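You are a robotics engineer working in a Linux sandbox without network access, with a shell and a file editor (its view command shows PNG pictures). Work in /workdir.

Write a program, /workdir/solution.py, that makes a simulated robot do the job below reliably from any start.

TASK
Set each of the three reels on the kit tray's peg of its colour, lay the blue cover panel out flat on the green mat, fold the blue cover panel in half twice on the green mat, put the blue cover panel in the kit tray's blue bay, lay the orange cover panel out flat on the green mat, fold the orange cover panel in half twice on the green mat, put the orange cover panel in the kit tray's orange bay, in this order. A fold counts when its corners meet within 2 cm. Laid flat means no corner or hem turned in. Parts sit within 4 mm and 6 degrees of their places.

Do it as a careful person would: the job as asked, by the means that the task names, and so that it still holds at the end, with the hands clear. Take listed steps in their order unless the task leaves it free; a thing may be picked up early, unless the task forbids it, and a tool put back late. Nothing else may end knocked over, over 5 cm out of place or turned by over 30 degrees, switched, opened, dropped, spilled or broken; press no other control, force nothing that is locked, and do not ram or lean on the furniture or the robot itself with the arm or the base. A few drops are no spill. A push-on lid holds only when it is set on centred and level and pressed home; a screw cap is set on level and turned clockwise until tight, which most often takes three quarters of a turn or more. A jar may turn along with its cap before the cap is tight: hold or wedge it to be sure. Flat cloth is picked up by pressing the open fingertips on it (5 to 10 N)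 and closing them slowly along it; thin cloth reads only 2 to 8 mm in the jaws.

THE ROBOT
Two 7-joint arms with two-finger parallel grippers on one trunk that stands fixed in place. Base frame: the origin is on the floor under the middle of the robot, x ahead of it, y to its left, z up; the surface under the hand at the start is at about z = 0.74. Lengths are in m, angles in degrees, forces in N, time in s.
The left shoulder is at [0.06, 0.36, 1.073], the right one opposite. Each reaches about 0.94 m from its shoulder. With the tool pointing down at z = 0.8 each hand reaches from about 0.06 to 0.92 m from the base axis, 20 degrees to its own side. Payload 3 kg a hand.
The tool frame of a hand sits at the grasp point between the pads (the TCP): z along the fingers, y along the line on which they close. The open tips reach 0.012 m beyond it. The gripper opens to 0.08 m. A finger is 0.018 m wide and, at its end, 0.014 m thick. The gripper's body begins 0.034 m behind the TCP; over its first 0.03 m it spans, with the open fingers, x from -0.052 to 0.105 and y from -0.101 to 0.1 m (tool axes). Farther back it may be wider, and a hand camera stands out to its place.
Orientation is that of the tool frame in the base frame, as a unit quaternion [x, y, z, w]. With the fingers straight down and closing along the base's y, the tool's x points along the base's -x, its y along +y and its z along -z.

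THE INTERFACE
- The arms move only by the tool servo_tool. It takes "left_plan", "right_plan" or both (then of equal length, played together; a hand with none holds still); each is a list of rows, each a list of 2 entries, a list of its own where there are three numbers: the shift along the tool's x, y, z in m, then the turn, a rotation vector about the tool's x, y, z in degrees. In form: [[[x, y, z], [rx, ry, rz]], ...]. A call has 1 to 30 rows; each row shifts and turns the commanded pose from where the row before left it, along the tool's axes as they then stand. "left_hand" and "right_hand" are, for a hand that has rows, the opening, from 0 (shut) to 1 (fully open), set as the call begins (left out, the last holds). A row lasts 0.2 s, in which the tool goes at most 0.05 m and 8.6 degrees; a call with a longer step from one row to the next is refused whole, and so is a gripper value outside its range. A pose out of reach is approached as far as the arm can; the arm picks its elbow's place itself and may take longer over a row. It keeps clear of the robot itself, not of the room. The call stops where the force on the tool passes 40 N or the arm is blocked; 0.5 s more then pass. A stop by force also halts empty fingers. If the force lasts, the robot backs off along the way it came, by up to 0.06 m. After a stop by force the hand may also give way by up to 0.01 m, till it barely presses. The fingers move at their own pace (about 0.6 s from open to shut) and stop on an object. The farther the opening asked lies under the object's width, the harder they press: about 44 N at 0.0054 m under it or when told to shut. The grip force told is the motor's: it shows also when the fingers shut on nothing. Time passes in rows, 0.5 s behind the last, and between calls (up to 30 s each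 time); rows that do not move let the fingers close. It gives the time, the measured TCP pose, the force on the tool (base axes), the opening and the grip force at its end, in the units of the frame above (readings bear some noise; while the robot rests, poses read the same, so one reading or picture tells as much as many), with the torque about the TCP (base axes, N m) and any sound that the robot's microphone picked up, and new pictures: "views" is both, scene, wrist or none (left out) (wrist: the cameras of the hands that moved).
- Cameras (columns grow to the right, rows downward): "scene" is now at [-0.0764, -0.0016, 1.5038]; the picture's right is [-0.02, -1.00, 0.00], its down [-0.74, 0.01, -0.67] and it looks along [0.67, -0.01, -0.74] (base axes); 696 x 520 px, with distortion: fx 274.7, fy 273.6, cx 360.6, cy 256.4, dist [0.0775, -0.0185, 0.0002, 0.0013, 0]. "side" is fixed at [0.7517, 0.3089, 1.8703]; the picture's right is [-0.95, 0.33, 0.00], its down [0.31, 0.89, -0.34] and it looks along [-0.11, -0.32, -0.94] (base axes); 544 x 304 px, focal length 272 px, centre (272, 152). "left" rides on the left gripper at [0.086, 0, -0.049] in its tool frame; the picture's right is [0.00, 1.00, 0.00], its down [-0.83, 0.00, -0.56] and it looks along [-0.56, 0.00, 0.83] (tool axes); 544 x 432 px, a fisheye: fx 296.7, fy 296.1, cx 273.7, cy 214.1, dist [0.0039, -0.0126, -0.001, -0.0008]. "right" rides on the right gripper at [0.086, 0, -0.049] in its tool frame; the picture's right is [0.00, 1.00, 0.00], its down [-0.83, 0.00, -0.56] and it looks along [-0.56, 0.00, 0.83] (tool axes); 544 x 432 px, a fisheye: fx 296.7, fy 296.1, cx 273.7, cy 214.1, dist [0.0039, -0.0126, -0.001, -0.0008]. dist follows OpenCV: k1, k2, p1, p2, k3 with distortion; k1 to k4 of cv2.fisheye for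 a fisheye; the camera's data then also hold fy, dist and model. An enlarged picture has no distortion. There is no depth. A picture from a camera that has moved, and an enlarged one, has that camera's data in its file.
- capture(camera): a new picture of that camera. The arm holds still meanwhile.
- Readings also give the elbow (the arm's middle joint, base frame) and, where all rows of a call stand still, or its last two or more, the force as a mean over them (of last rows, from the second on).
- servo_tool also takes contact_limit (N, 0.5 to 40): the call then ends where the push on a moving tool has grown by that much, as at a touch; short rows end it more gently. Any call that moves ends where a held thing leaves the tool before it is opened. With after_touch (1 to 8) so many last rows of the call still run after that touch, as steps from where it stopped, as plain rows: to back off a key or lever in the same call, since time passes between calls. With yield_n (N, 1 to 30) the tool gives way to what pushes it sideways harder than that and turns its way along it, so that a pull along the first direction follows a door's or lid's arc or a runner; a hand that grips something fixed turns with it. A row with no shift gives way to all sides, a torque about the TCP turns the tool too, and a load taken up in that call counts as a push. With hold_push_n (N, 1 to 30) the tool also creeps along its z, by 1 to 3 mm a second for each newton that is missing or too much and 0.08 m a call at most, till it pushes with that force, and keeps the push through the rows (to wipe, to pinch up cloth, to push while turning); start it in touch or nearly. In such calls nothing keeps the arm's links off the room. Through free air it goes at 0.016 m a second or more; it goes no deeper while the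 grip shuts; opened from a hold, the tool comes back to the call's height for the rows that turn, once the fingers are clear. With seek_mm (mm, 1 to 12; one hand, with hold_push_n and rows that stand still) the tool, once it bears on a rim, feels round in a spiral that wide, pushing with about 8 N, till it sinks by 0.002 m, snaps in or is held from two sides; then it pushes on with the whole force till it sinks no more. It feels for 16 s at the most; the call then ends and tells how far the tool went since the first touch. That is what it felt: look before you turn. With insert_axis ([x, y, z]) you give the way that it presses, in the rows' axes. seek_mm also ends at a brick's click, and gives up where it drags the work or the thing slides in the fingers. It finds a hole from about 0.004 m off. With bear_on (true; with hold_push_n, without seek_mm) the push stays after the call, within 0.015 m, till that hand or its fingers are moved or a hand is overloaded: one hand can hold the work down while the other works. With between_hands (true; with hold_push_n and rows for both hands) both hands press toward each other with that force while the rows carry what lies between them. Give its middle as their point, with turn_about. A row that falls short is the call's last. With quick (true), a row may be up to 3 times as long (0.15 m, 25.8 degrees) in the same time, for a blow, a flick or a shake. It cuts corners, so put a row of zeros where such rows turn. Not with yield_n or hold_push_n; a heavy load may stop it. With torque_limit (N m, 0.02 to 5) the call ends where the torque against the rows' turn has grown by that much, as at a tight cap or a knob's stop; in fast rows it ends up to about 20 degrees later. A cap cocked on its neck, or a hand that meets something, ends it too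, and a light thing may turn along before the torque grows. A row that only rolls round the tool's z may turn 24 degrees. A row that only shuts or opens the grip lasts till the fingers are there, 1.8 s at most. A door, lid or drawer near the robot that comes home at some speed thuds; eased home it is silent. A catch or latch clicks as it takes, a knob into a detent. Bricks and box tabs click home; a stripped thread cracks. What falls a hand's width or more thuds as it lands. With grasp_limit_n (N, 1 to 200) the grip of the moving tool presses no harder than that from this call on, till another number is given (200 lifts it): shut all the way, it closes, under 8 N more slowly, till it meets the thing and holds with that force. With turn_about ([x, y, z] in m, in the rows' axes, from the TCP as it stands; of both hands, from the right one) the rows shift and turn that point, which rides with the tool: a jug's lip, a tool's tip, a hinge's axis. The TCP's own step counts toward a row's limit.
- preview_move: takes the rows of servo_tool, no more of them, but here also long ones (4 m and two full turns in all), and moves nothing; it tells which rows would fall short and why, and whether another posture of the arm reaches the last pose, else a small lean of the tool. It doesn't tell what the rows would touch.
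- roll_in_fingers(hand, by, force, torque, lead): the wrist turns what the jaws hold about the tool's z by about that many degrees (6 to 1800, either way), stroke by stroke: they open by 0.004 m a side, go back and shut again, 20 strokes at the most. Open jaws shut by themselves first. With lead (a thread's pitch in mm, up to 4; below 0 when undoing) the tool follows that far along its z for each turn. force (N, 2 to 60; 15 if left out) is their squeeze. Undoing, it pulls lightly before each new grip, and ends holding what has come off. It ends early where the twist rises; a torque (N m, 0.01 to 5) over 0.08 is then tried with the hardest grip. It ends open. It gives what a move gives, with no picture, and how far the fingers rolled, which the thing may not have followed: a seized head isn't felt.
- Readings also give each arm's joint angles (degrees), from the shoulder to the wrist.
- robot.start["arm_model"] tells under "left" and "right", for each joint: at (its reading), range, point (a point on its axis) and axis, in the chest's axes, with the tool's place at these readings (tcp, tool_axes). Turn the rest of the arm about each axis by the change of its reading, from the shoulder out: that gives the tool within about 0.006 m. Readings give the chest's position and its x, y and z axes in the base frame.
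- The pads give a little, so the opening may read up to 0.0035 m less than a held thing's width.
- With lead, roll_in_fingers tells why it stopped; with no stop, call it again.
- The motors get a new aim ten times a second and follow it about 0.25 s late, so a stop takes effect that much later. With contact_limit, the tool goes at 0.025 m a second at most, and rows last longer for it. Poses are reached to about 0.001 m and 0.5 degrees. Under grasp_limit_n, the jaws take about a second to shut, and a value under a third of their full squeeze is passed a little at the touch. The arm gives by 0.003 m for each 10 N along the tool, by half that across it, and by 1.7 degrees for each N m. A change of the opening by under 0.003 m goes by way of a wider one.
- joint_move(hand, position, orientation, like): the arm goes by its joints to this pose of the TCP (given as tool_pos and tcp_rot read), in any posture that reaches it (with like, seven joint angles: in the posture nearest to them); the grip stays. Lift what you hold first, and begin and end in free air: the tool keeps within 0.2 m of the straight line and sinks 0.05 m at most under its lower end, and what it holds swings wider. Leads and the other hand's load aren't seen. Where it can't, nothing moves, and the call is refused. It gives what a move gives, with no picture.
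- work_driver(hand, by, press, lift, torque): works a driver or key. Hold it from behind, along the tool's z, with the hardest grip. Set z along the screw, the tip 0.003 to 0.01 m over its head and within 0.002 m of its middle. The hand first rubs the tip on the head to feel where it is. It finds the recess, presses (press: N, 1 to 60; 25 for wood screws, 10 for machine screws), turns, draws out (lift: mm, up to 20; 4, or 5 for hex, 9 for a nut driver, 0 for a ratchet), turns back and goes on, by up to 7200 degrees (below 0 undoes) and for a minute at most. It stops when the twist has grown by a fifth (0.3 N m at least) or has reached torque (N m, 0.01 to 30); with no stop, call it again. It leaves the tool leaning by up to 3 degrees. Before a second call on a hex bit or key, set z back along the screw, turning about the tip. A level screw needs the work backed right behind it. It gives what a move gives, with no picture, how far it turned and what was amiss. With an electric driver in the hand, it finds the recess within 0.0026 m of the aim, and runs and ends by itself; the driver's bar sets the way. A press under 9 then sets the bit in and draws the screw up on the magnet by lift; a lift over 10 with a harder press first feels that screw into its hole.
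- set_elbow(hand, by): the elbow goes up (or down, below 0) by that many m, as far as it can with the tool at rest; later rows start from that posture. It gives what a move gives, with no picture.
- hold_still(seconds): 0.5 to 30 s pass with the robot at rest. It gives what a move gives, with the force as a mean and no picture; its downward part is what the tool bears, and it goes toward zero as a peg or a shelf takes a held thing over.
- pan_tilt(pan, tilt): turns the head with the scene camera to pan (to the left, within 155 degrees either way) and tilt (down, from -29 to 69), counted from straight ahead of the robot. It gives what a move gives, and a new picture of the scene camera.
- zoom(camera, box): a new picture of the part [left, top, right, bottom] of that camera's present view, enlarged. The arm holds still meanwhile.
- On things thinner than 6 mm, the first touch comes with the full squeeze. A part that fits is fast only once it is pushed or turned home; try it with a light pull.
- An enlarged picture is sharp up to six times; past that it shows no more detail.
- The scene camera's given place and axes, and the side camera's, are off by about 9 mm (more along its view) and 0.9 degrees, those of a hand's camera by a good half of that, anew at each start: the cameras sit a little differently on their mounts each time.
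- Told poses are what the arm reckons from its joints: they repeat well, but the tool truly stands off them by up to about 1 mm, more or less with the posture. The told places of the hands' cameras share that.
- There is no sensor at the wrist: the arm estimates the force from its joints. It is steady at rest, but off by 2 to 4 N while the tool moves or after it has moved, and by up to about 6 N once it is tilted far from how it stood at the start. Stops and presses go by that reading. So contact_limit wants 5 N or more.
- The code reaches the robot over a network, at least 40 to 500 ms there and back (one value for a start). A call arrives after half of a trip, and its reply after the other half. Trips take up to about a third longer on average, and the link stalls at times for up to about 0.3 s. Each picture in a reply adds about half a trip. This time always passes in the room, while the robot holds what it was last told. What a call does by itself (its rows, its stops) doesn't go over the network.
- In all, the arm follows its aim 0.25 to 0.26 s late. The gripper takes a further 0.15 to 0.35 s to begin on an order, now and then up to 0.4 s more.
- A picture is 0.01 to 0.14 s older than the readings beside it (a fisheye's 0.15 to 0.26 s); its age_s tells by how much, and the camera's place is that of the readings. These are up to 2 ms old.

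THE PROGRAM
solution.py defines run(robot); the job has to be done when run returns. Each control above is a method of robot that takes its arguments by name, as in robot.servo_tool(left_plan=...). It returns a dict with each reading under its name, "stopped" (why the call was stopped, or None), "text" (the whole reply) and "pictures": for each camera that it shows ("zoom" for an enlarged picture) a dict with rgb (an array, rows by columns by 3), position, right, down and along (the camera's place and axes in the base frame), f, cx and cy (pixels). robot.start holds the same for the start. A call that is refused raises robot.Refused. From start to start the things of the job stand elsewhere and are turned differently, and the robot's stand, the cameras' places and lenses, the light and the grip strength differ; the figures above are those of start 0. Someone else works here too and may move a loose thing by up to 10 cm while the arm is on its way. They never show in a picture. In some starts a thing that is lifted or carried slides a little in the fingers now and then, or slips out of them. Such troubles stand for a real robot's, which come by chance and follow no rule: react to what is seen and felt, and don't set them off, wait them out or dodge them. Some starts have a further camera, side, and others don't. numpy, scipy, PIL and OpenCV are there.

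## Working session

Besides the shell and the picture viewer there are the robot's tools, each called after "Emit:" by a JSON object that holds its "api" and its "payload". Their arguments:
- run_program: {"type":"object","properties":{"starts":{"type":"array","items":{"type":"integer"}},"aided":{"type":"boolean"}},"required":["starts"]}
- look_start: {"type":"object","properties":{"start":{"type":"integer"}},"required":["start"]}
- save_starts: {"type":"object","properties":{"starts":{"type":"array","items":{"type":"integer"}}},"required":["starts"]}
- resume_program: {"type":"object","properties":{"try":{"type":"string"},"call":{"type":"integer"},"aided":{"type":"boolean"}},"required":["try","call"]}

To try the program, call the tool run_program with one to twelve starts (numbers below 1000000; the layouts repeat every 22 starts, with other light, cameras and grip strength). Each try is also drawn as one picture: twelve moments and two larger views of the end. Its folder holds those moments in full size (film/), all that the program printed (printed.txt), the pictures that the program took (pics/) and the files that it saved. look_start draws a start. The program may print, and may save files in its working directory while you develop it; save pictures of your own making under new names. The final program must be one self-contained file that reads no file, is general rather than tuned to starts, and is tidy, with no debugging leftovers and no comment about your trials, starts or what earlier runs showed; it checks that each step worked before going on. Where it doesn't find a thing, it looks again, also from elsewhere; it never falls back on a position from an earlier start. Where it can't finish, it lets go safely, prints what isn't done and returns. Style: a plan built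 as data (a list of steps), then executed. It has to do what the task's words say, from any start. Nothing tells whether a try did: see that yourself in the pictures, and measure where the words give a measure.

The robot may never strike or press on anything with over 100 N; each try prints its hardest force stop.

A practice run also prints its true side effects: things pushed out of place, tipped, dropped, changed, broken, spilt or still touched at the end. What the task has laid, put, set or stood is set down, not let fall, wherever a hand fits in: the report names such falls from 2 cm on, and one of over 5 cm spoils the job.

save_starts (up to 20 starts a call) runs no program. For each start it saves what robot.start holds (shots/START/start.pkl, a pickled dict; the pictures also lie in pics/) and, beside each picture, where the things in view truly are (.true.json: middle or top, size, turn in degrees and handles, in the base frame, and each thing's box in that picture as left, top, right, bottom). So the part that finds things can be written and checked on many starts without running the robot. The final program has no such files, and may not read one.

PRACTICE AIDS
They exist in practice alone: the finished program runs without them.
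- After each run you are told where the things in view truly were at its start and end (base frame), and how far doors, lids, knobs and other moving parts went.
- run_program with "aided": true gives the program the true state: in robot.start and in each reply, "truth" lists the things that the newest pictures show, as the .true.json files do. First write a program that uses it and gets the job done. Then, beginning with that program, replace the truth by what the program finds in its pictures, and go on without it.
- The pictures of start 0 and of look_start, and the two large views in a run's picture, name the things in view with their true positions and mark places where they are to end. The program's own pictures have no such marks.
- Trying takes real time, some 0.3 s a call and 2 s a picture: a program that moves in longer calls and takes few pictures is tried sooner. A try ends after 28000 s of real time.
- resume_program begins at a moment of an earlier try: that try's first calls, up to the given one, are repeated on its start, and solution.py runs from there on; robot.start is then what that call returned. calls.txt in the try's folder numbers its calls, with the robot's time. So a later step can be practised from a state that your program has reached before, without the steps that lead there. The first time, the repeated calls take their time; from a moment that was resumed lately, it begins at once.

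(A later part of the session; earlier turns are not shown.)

```bash
cd /workdir && wc -l src/*.py dev/*.py
```

```text
   263 src/a_base.py
   165 src/b_eyes.py
   143 src/c_find.py
    84 src/d_bench.py
   112 src/e_reels.py
   130 src/f_tray.py
   292 src/g_cloth.py
    37 src/z_plan.py
    34 dev/cam.py
     7 dev/crop.py
    73 dev/d1.py
    10 dev/d2.py
     9 dev/data.py
    25 dev/e1.py
    50 dev/e10.py
    49 dev/e11.py
    11 dev/e12.py
    17 dev/e13.py
    43 dev/e14.py
    47 dev/e15.py
    55 dev/e16.py
    18 dev/e2.py
     8 dev/e3.py
    17 dev/e4.py
     5 dev/e5.py
    17 dev/e6.py
    28 dev/e7.py
    45 dev/e8.py
    24 dev/e9.py
    79 dev/hook.py
    33 dev/ik.py
   293 dev/lib0.py
   280 dev/lib1.py
    14 dev/mkres.py
    38 dev/mock.py
     1 dev/mode.py
    10 dev/mont.py
    19 dev/num.py
    12 dev/pv.py
     2 dev/quick.py
    10 dev/res.py
    16 dev/sheet.py
     3 dev/sol.py
    12 dev/summ.py
    14 dev/t1.py
    15 dev/t10.py
    17 dev/t11.py
     8 dev/t12.py
    10 dev/t13.py
    15 dev/t2.py
    22 dev/t3.py
    11 dev/t4.py
    12 dev/t9.py
    13 dev/tab.py
    10 dev/var.py
   106 dev/x1.py
    48 dev/x2.py
    26 dev/x3.py
    56 dev/x4.py
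    20 dev/x5.py
    34 dev/x6.py
    17 dev/x7.py
    10 dev/y1.py
    23 dev/y2.py
    55 dev/y3.py
    31 dev/y4.py
    36 dev/y5.py
    25 dev/y6.py
    24 dev/y7.py
    31 dev/y8.py
    59 dev/y9.py
    30 dev/z1.py
  3418 total
```

```bash
cd /workdir && cat src/a_base.py src/b_eyes.py
```

```text
"""Kit job: three reels onto their pegs, two cover panels folded twice and put into their bays."""
import itertools
import math

import cv2
import numpy as np
from scipy.optimize import least_squares
from scipy.spatial.transform import Rotation

# Sizes of the furniture, the parts and the robot (m).
TABLE_Z, MAT_Z = 0.740, 0.742
MAT_HALF = np.array([0.160, 0.195])
MAT_LINES = np.linspace(-0.148, 0.148, 7), np.linspace(-0.183, 0.183, 8)
TABLE_FROM_MAT = np.array([[-0.19, -0.60], [0.51, 0.58]])
PANEL = np.array([0.28, 0.34])
PANEL_AT = np.array([-0.012, -0.006])  # where on the mat a panel is laid out
LAYER = 0.0009
PACKET = 0.145  # from the second crease of a folded panel to its open edges
SPAN, SPLAY = 0.131, -13  # how close the hands can work side by side, and the pitch that this takes
TRAY_HALF = np.array([0.118, 0.206])
BAY_Z, STRIP_Z, PEG_Z = 0.744, 0.766, 0.810
BAY_AT = {'blue': -0.1155, 'orange': 0.1155}
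BAY_MARK_HALF = np.array([0.088, 0.0665])
PEG_AT = {'blue': -0.0785, 'black': 0.0, 'orange': 0.0785}
REELS = {'orange': (0.018, 0.050), 'blue': (0.018, 0.050), 'black': (0.025, 0.034)}  # radius, height
HANDS = ('left', 'right')
SIDE = {'left': 1, 'right': -1}
SHOULDER = {hand: np.array([0.06, 0.36 * SIDE[hand]]) for hand in HANDS}
REACH = 0.77  # from the shoulder, with the tool upright near the table
TIP = 0.0124  # height of the TCP when the fingertips touch a surface
GIVE = 0.0003  # how far the arm gives along the tool for each newton
CAMERA = np.array([0.086, 0, -0.049])
HAND_BOXES = np.array([[[-0.010, -0.060, -0.3], [0.010, 0.060, 0.012]], [[-0.052, -0.101, -0.3], [0.105, 0.101, -0.034]]])
DOWN = Rotation.from_quat([0, 1, 0, 0])
REST = [[0, 0, 0], [0, 0, 0]]
SQUARE = np.array([[-1, -1], [1, -1], [1, 1], [-1, 1]])  # near right, far right, far left, near left

# The outer fingertip's way at an edge that it turns up: inward and upward from the edge (m), and the hand's lean.
PEEL_SINGLE = [(-0.007, 0, 2), (0.002, 0, 2), (0.004, 0.004, 2), (0.008, 0.011, 2), (0.015, 0.018, 2), (0.019, 0.005, 2)]
TUNE = dict(limit=200, depth=0.038, pin=8, pitch=8, jaws=0.039, over=0.012, lean=22, deep=0.019, inset=0.0175, end=0.012, step=0.012, clamp=0.010)


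class Trouble(Exception):
    """A step did not go as it should."""


def length(v):
    return float(np.linalg.norm(v))


def unit(v):
    return np.asarray(v, float) / length(v)


def heading(v):
    return math.degrees(math.atan2(v[1], v[0]))


def towards(degrees):
    return np.array([math.cos(math.radians(degrees)), math.sin(math.radians(degrees))])


def turned(points, degrees):
    return np.asarray(points, float) @ np.array([towards(degrees), towards(degrees + 90)])


def wrap(degrees, middle=0.0, period=360.0):
    return (degrees - middle + period / 2) % period - period / 2 + middle


def ring(radius, count=12):
    return radius * np.array([towards(360 * i / count) for i in range(count)])


def at_height(xy, z):
    xy = np.asarray(xy, float)
    return np.concatenate([xy, np.broadcast_to(z, xy.shape[:-1])[..., None]], -1)


def pose(xy, z, yaw=0.0, pitch=0.0, roll=0.0):
    """Tool pointing down. At yaw 0 the camera is on the robot's side and the jaws close along y;
    a positive pitch swings the fingers to the camera's side."""
    return np.array([xy[0], xy[1], z, yaw, pitch, roll], float)


def raised(q, dz, shift=(0, 0)):
    return q + [*shift, dz, 0, 0, 0]


def attitude(q):
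    return Rotation.from_euler('z', q[3], degrees=True) * DOWN * Rotation.from_euler('YX', q[4:], degrees=True)


def tip_height(pitch):
    """Height of the TCP when the tips of the pitched fingers touch a surface."""
    return TIP * math.cos(math.radians(pitch)) + 0.009 * abs(math.sin(math.radians(pitch)))


def reach(hand, xy):
    return length(np.asarray(xy)[:2] - SHOULDER[hand])


def wrist(q):
    return (q[:3] - attitude(q).apply((0, 0, 0.19)))[:2]


def easy_yaw(hand, xy):
    """The yaw in the middle of the wrist's range, which spans 164 degrees to either side."""
    return heading(np.asarray(xy)[:2] - SHOULDER[hand]) - 45 * SIDE[hand]


def twist(hand, q):
    return abs(wrap(q[3] - easy_yaw(hand, q)))


def clearance(q, points):
    """How far the open hand stays from these points on its way down to a pose."""
    local = attitude(q).inv().apply(points - q[:3])
    return min(np.maximum(low - local, local - high).max(1).min() for low, high in HAND_BOXES)


def linkage(model, joints):
    """Place and axes of the tool, and place of the elbow, at these joint angles, relative to the chest."""
    turns = Rotation.from_rotvec(np.radians(joints - model['at'])[:, None] * model['axis']).as_matrix()
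    axes, shift, points = np.eye(3), np.zeros(3), []
    for turn, point in zip(turns, model['point']):
        points.append(axes @ point + shift)
        axes = axes @ turn
        shift = points[-1] - axes @ point
    return axes @ model['tcp'] + shift, axes @ np.transpose(model['tool_axes']), points[3]


class Arms:
    """Moves the two hands through poses given in the base frame."""

    def __init__(self, robot):
        self.robot = robot
        self.state = dict(robot.start)
        self.middle = 0.0

    def call(self, control, **arguments):
        try:
            reply = getattr(self.robot, control)(**arguments)
        except self.robot.Refused as refusal:
            raise Trouble(f'{control} was refused: {refusal}') from refusal
        self.state.update(reply)
        return reply

    def at(self, hand):
        place, turn = self.state[hand + '_tool_pos'], Rotation.from_quat(self.state[hand + '_tcp_rot'])
        yaw = wrap(heading(turn.as_matrix()[:2, 1]) - 90, easy_yaw(hand, place))
        tilt = (attitude(pose(place, 0, yaw)).inv() * turn).as_euler('YXZ', degrees=True)
        return np.array([*place, yaw, *tilt[:2]])

    def width(self, hand):
        return self.state[hand + '_gripper_width']

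    def push(self, hand):
        return self.state[hand + '_ft_force'][2]

    def play(self, ways, rest=0, jaws=None, **options):
        """One row from each pose of a hand's way to the next. Tells why it stopped, if it did."""
        rows = {}
        for hand, way in ways.items():
            rows[hand] = []
            for a, b in zip(way[:-1], way[1:]):
                back = attitude(a).inv()
                rows[hand].append([back.apply(b[:3] - a[:3]).tolist(),
                                   (back * attitude(b)).as_rotvec(degrees=True).tolist()])
            rows[hand] += [REST] * rest
            if jaws is not None:
                options[hand + '_hand'] = float(np.clip(jaws / 0.08, 0, 1))
        for first in range(0, max(map(len, rows.values())), 30):
            reply = self.call('servo_tool', **{hand + '_plan': r[first:first + 30] for hand, r in rows.items()}, **options)
            if reply['stopped']:
                return reply['stopped']
        return None

    def glide(self, goals, step=0.045, turn=8.0, **options):
        """Goes through each hand's list of poses in straight lines, the hands in step."""
        ways = {hand: [self.at(hand)] for hand in goals}
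        for leg in zip(*goals.values()):
            leg = [pose(q, q[2], wrap(q[3], easy_yaw(hand, q)), *q[4:]) for hand, q in zip(goals, leg)]
            shifts = [goal - way[-1] for goal, way in zip(leg, ways.values())]
            count = max(max(length(d[:3]) / step, length(d[3:]) / turn) for d in shifts)
            for goal, way in zip(leg, ways.values()):
                way.extend(np.linspace(way[-1], goal, max(1, math.ceil(count - 1e-6)) + 1)[1:])
        return self.play(ways, **options)

    def move(self, goals, **options):
        """A glide that has to arrive."""
        stopped = self.glide(goals, **options)
        if stopped:
            raise Trouble('a move was ' + stopped)
        for hand, way in goals.items():
            if length(self.at(hand)[:3] - way[-1][:3]) > 0.012:
                raise Trouble(f'the {hand} hand fell short of {np.round(way[-1], 3)}')

    def go(self, hand, *way, **options):
        self.move({hand: way}, **options)

    def feel(self, hand, goal):
        """Down to a pose, slowly. Tells whether something firm stopped the hand before it."""
        for _ in range(4):
            before = self.at(hand)[2]
            if not self.glide({hand: [goal]}, contact_limit=6) or self.at(hand)[2] < goal[2] + 0.002:
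                return False
            if self.push(hand) > 5 or before - self.at(hand)[2] < 0.002:
                break
        return True

    def wait(self, hands, rows=1, **options):
        return self.play({hand: [] for hand in hands}, rest=rows, **options)

    def lift(self, hands, z, **options):
        """Straight up to that height, unless the hand is higher already."""
        goals = {hand: [raised(self.at(hand), z - self.at(hand)[2])] for hand in hands if self.at(hand)[2] < z - 0.005}
        if goals:
            self.glide(goals, **options)

    def posture(self, hand, q, swing):
        """Joint angles for a pose, with the elbow swung outward by that much, but never close to the room's wall."""
        model, chest, wanted = self.robot.start['arm_model'][hand], self.state['chest position'], attitude(q).as_matrix()
        low, high = np.transpose(model['range'])
        bearing = heading(wrist(q) - SHOULDER[hand])

        def misfit(joints):
            place, axes, elbow = linkage(model, joints)
            outward = SIDE[hand] * turned(elbow[:2] - SHOULDER[hand], -bearing)[1]
            return np.concatenate([300 * (place + chest - q[:3]), 40 * (axes - wanted).ravel(),
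                                   0.2 * np.maximum(0, np.maximum(low + 8 - joints, joints - high + 8)),
                                   [0.002 * joints[2], 15 * (outward - swing), 100 * max(0, self.middle - 0.485 - elbow[1])]])

        out = -SIDE[hand] * bearing
        roll = out + SIDE[hand] * wrap(q[3], easy_yaw(hand, q))
        guess = [out - 50, 40, 60, 135, -80, 40, roll + 30] if swing > 0.08 else [out, 10, 0, 115, 0, 55, roll]
        return least_squares(misfit, np.clip(guess, low + 1, high - 1), bounds=(low, high), max_nfev=40).x

    def travel(self, goals, jaws=None, elbows_out=False):
        """Empty hands, above everything on the table, by their joints. Near the shoulder an upright elbow leaves
        the wrist almost straight, where it chatters on contact and cannot tilt freely: then the elbows go out."""
        self.lift(goals, 0.86)
        if jaws is not None and any(abs(self.width(hand) - jaws) > 0.003 for hand in goals):
            self.wait(goals, 1, jaws=jaws)
        for hand, q in goals.items():
            like = self.posture(hand, q, elbows_out * np.interp(reach(hand, q), [0.52, 0.62], [0.21, 0]))
            try:
                stopped = self.call('joint_move', hand=hand, position=q[:3].tolist(), like=like.tolist(),
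                                    orientation=attitude(q).as_quat().tolist())['stopped']
            except Trouble:
                stopped = True
            if stopped:
                self.go(hand, q)

    def park(self, hands=HANDS):
        """Clear of the table, of the other arm and of the head camera's view."""
        goals = {'left': pose((0.48, self.middle + 0.55), 1.15, -45), 'right': pose((0.53, self.middle - 0.32), 1.17, 70)}
        self.travel({hand: goals[hand] for hand in hands if length(self.at(hand)[:3] - goals[hand][:3]) > 0.05})

    def alone(self, hand, q, jaws=None, elbows_out=False):
        """One hand travels once the other is out of the way."""
        self.park([other for other in HANDS if other != hand])
        self.travel({hand: q}, jaws, elbows_out)


class View:
    """A picture and the geometry of its camera, whose mounting error (shift, turn) is taken out."""

    def __init__(self, picture, error):
        self.picture = picture
        self.told = np.array([picture['right'], picture['down'], picture['along']], float)
        self.place = picture['position'] + error[:3] @ self.told
        self.axes = Rotation.from_rotvec(error[3:]).as_matrix() @ self.told

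    def pixels(self, points):
        """Column and row of each point; far outside the picture for those that the lens cannot see."""
        p = self.picture
        x, y, z = np.moveaxis((points - self.place) @ self.axes.T, -1, 0)
        aside = np.hypot(x, y) + 1e-12
        angle = np.arctan2(aside, z)
        k = p.get('dist', np.zeros(5))
        if p.get('model') == 'fisheye':
            gain = angle * np.polyval([*k[3::-1], 1], angle ** 2)
        else:
            slope = np.tan(np.minimum(angle, 1.1))
            gain = slope * np.polyval([k[1], k[0], 1], slope ** 2)
        spots = np.stack([p['cx'] + p['f'] * gain * x / aside, p['cy'] + p.get('fy', p['f']) * gain * y / aside], -1)
        return np.where(angle[..., None] < 1.05, spots, -1e4)

    def colours(self, points):
        spots = self.pixels(points).astype(np.float32)
        return cv2.remap(self.picture['rgb'], spots[..., 0], spots[..., 1], cv2.INTER_LINEAR).astype(np.float32)

    def onto(self, points, z):
        """Where the lines of sight through these points meet the level z."""
        rays = np.asarray(points) - self.place
        return self.place[:2] + rays[..., :2] * (z - self.place[2]) / rays[..., 2:]


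class Chart:
    """A level rectangle of the room as a view shows it, straightened: columns along x, rows along y."""

    def __init__(self, view, low, high, z, grain):
        self.low, self.grain = np.asarray(low, float), grain
        xs, ys = (np.arange(a, b, grain) for a, b in zip(low, high))
        self.xy = np.stack(np.meshgrid(xs, ys), -1)
        self.rgb = view.colours(at_height(self.xy, z))
        self.bright = self.rgb.mean(-1)

    def disc(self, across):
        return cv2.getStructuringElement(cv2.MORPH_ELLIPSE, (2 * round(across / self.grain / 2) + 1,) * 2)

    def mask(self, colour):
        return tinted(self.rgb, colour).astype(np.uint8)

    def opened(self, mask, across):
        """Without whatever is narrower than that."""
        return cv2.morphologyEx(mask, cv2.MORPH_OPEN, self.disc(across))

    def closed(self, mask, across):
        return cv2.morphologyEx(mask, cv2.MORPH_CLOSE, self.disc(across))

    def outlines(self, mask):
        """The rims of the mask's patches, the largest first."""
        rims = cv2.findContours(mask, cv2.RETR_EXTERNAL, cv2.CHAIN_APPROX_NONE)[0]
        return [self.low + self.grain * rim[:, 0] for rim in sorted(rims, key=cv2.contourArea, reverse=True)]


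def tinted(rgb, colour):
    """Which pixels have that colour, in any light."""
    total = rgb.sum(-1)
    if colour == 'black':
        return (total > 0) & (rgb.max(-1) < 75) & (np.ptp(rgb, axis=-1) < 18)
    channel, least = {'orange': (0, 0.22), 'green': (1, 0.065), 'blue': (2, 0.13)}[colour]
    return 1.5 * rgb[..., channel] - 0.5 * total > least * (total + 30)


def find_mat(view, low, high):
    """The mat's middle, from its near, far and right edges; a panel may hide the left one."""
    chart = Chart(view, low, high, MAT_Z, 0.002)
    green = chart.xy[chart.opened(chart.closed(chart.mask('green'), 0.004), 0.008) > 0]
    if len(green) < 2000:
        raise Trouble('the green mat is not to be seen')
    green = green[np.all(np.abs(green - np.median(green, 0)) < 2 * MAT_HALF, 1)]
    return np.array([(green[:, 0].min() + green[:, 0].max()) / 2, green[:, 1].min() + MAT_HALF[1]])


def grid_marks(view, near):
    """Points on the mat's printed lines: where each seems to be, across which axis its line lies, and how far out."""
    middle = find_mat(view, near - MAT_HALF - 0.06, near + MAT_HALF + 0.06)
    chart = Chart(view, middle - MAT_HALF - 0.01, middle + MAT_HALF + 0.01, MAT_Z, 0.001)
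    bare = cv2.erode(chart.closed(chart.mask('green'), 0.005), chart.disc(0.010)) > 0
    marks = []
    for axis in (0, 1):
        blur = lambda wide: cv2.GaussianBlur(chart.bright, (0, 0), sigmaX=(wide, 4)[axis], sigmaY=(4, wide)[axis])
        ridge = (blur(1.0) + 5) / (blur(2.5) + 5) - 1
        before, after = np.roll(ridge, 1, 1 - axis), np.roll(ridge, -1, 1 - axis)
        crest = bare & (ridge > 0.003 + 4 * np.median(np.abs(ridge[bare]))) & (ridge > before) & (ridge >= after)
        crest &= np.indices(ridge.shape)[axis] % 8 == 0
        xy = chart.xy[crest]
        xy[:, axis] += chart.grain * (after - before)[crest] / (2 * (2 * ridge - before - after)[crest])
        lines = middle[axis] + MAT_LINES[axis]
        nearest = np.abs(xy[:, axis, None] - lines).argmin(1)
        marks += [(*p, axis, MAT_LINES[axis][i]) for p, i in zip(xy, nearest) if abs(p[axis] - lines[i]) < 0.014]
    return np.reshape(marks, (-1, 4))


def calibrate(sightings, mat):
    """The mat's middle and each camera's mounting error, from (camera, picture, grid marks) of several views."""
    cameras = sorted({camera for camera, _, _ in sightings})
    spread = np.tile([0.006] * 3 + [0.012] * 3, len(cameras))

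    def misfit(guess):
        errors = dict(zip(cameras, guess[2:].reshape(-1, 6)))
        parts = [guess[2:] / spread * 0.5]
        for camera, picture, marks in sightings:
            view = View(picture, errors[camera])
            rays = (at_height(marks[:, :2], MAT_Z) - picture['position']) @ view.told.T @ view.axes
            off = view.onto(view.place + rays, MAT_Z) - guess[:2]
            parts.append((np.where(marks[:, 2], off[:, 1], off[:, 0]) - marks[:, 3]) / 0.001)
        return np.concatenate(parts)

    guess = np.concatenate([mat, np.zeros_like(spread)])
    for loss in ('soft_l1', 'cauchy'):
        fit = least_squares(misfit, guess, loss=loss, f_scale=0.7, x_scale=0.01)
        guess = fit.x
    if min(len(marks) for _, _, marks in sightings) < 40 or np.median(np.abs(fit.fun)) > 0.8:
        raise Trouble("the cameras do not agree on the mat's grid")
    return guess[:2], dict(zip(cameras, guess[2:].reshape(-1, 6)))


class Eyes:
    """Takes pictures with the head camera and the hand cameras."""

    def __init__(self, arms):
        self.arms = arms
        self.errors = {camera: np.zeros(6) for camera in ('scene', *HANDS)}
        self.wide = arms.state['pictures']['scene']

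    def camera(self, name):
        return View(self.arms.call('capture', camera=name)['pictures'][name], self.errors[name])

    def head(self, low, high):
        """An enlarged picture of that rectangle of the table."""
        spots = View(self.wide, self.errors['scene']).pixels(at_height(np.where(SQUARE > 0, high, low), MAT_Z))
        last = np.array(self.wide['rgb'].shape[1::-1]) - 1
        box = np.clip([spots.min(0) - 4, spots.max(0) + 4], 0, last)
        return View(self.arms.call('zoom', camera='scene', box=box.astype(int).ravel().tolist())['pictures']['zoom'],
                    self.errors['scene'])

    def above(self, hand, xy, height, yaw, pitch=25.0):
        """A picture from straight above a place."""
        q = pose(xy, MAT_Z + height, yaw, pitch)
        q[:3] -= attitude(q).apply(CAMERA)
        self.arms.alone(hand, q, jaws=0.08)
        return self.camera(hand)

    def calibrate(self, rise):
        """Finds the mat and, on its printed grid, how each camera really sits. Gives the mat's middle."""
        self.arms.park()
        mat = find_mat(self.camera('scene'), (0.2, -0.6), (1.0, 0.6))
        views = [('scene', self.head(mat - 0.22, mat + 0.22))]
        for hand, yaw, back in (('left', -90, 0.04), ('right', 180, 0.05), ('right', 0, 0.05)):
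            self.arms.alone(hand, pose(mat - back * towards(yaw), 0.95 + rise, yaw), jaws=0.08)
            views.append((hand, self.camera(hand)))
        sightings = [(camera, view.picture, grid_marks(View(view.picture, np.zeros(6)), mat)) for camera, view in views]
        mat, self.errors = calibrate(sightings, mat)
        return mat
```

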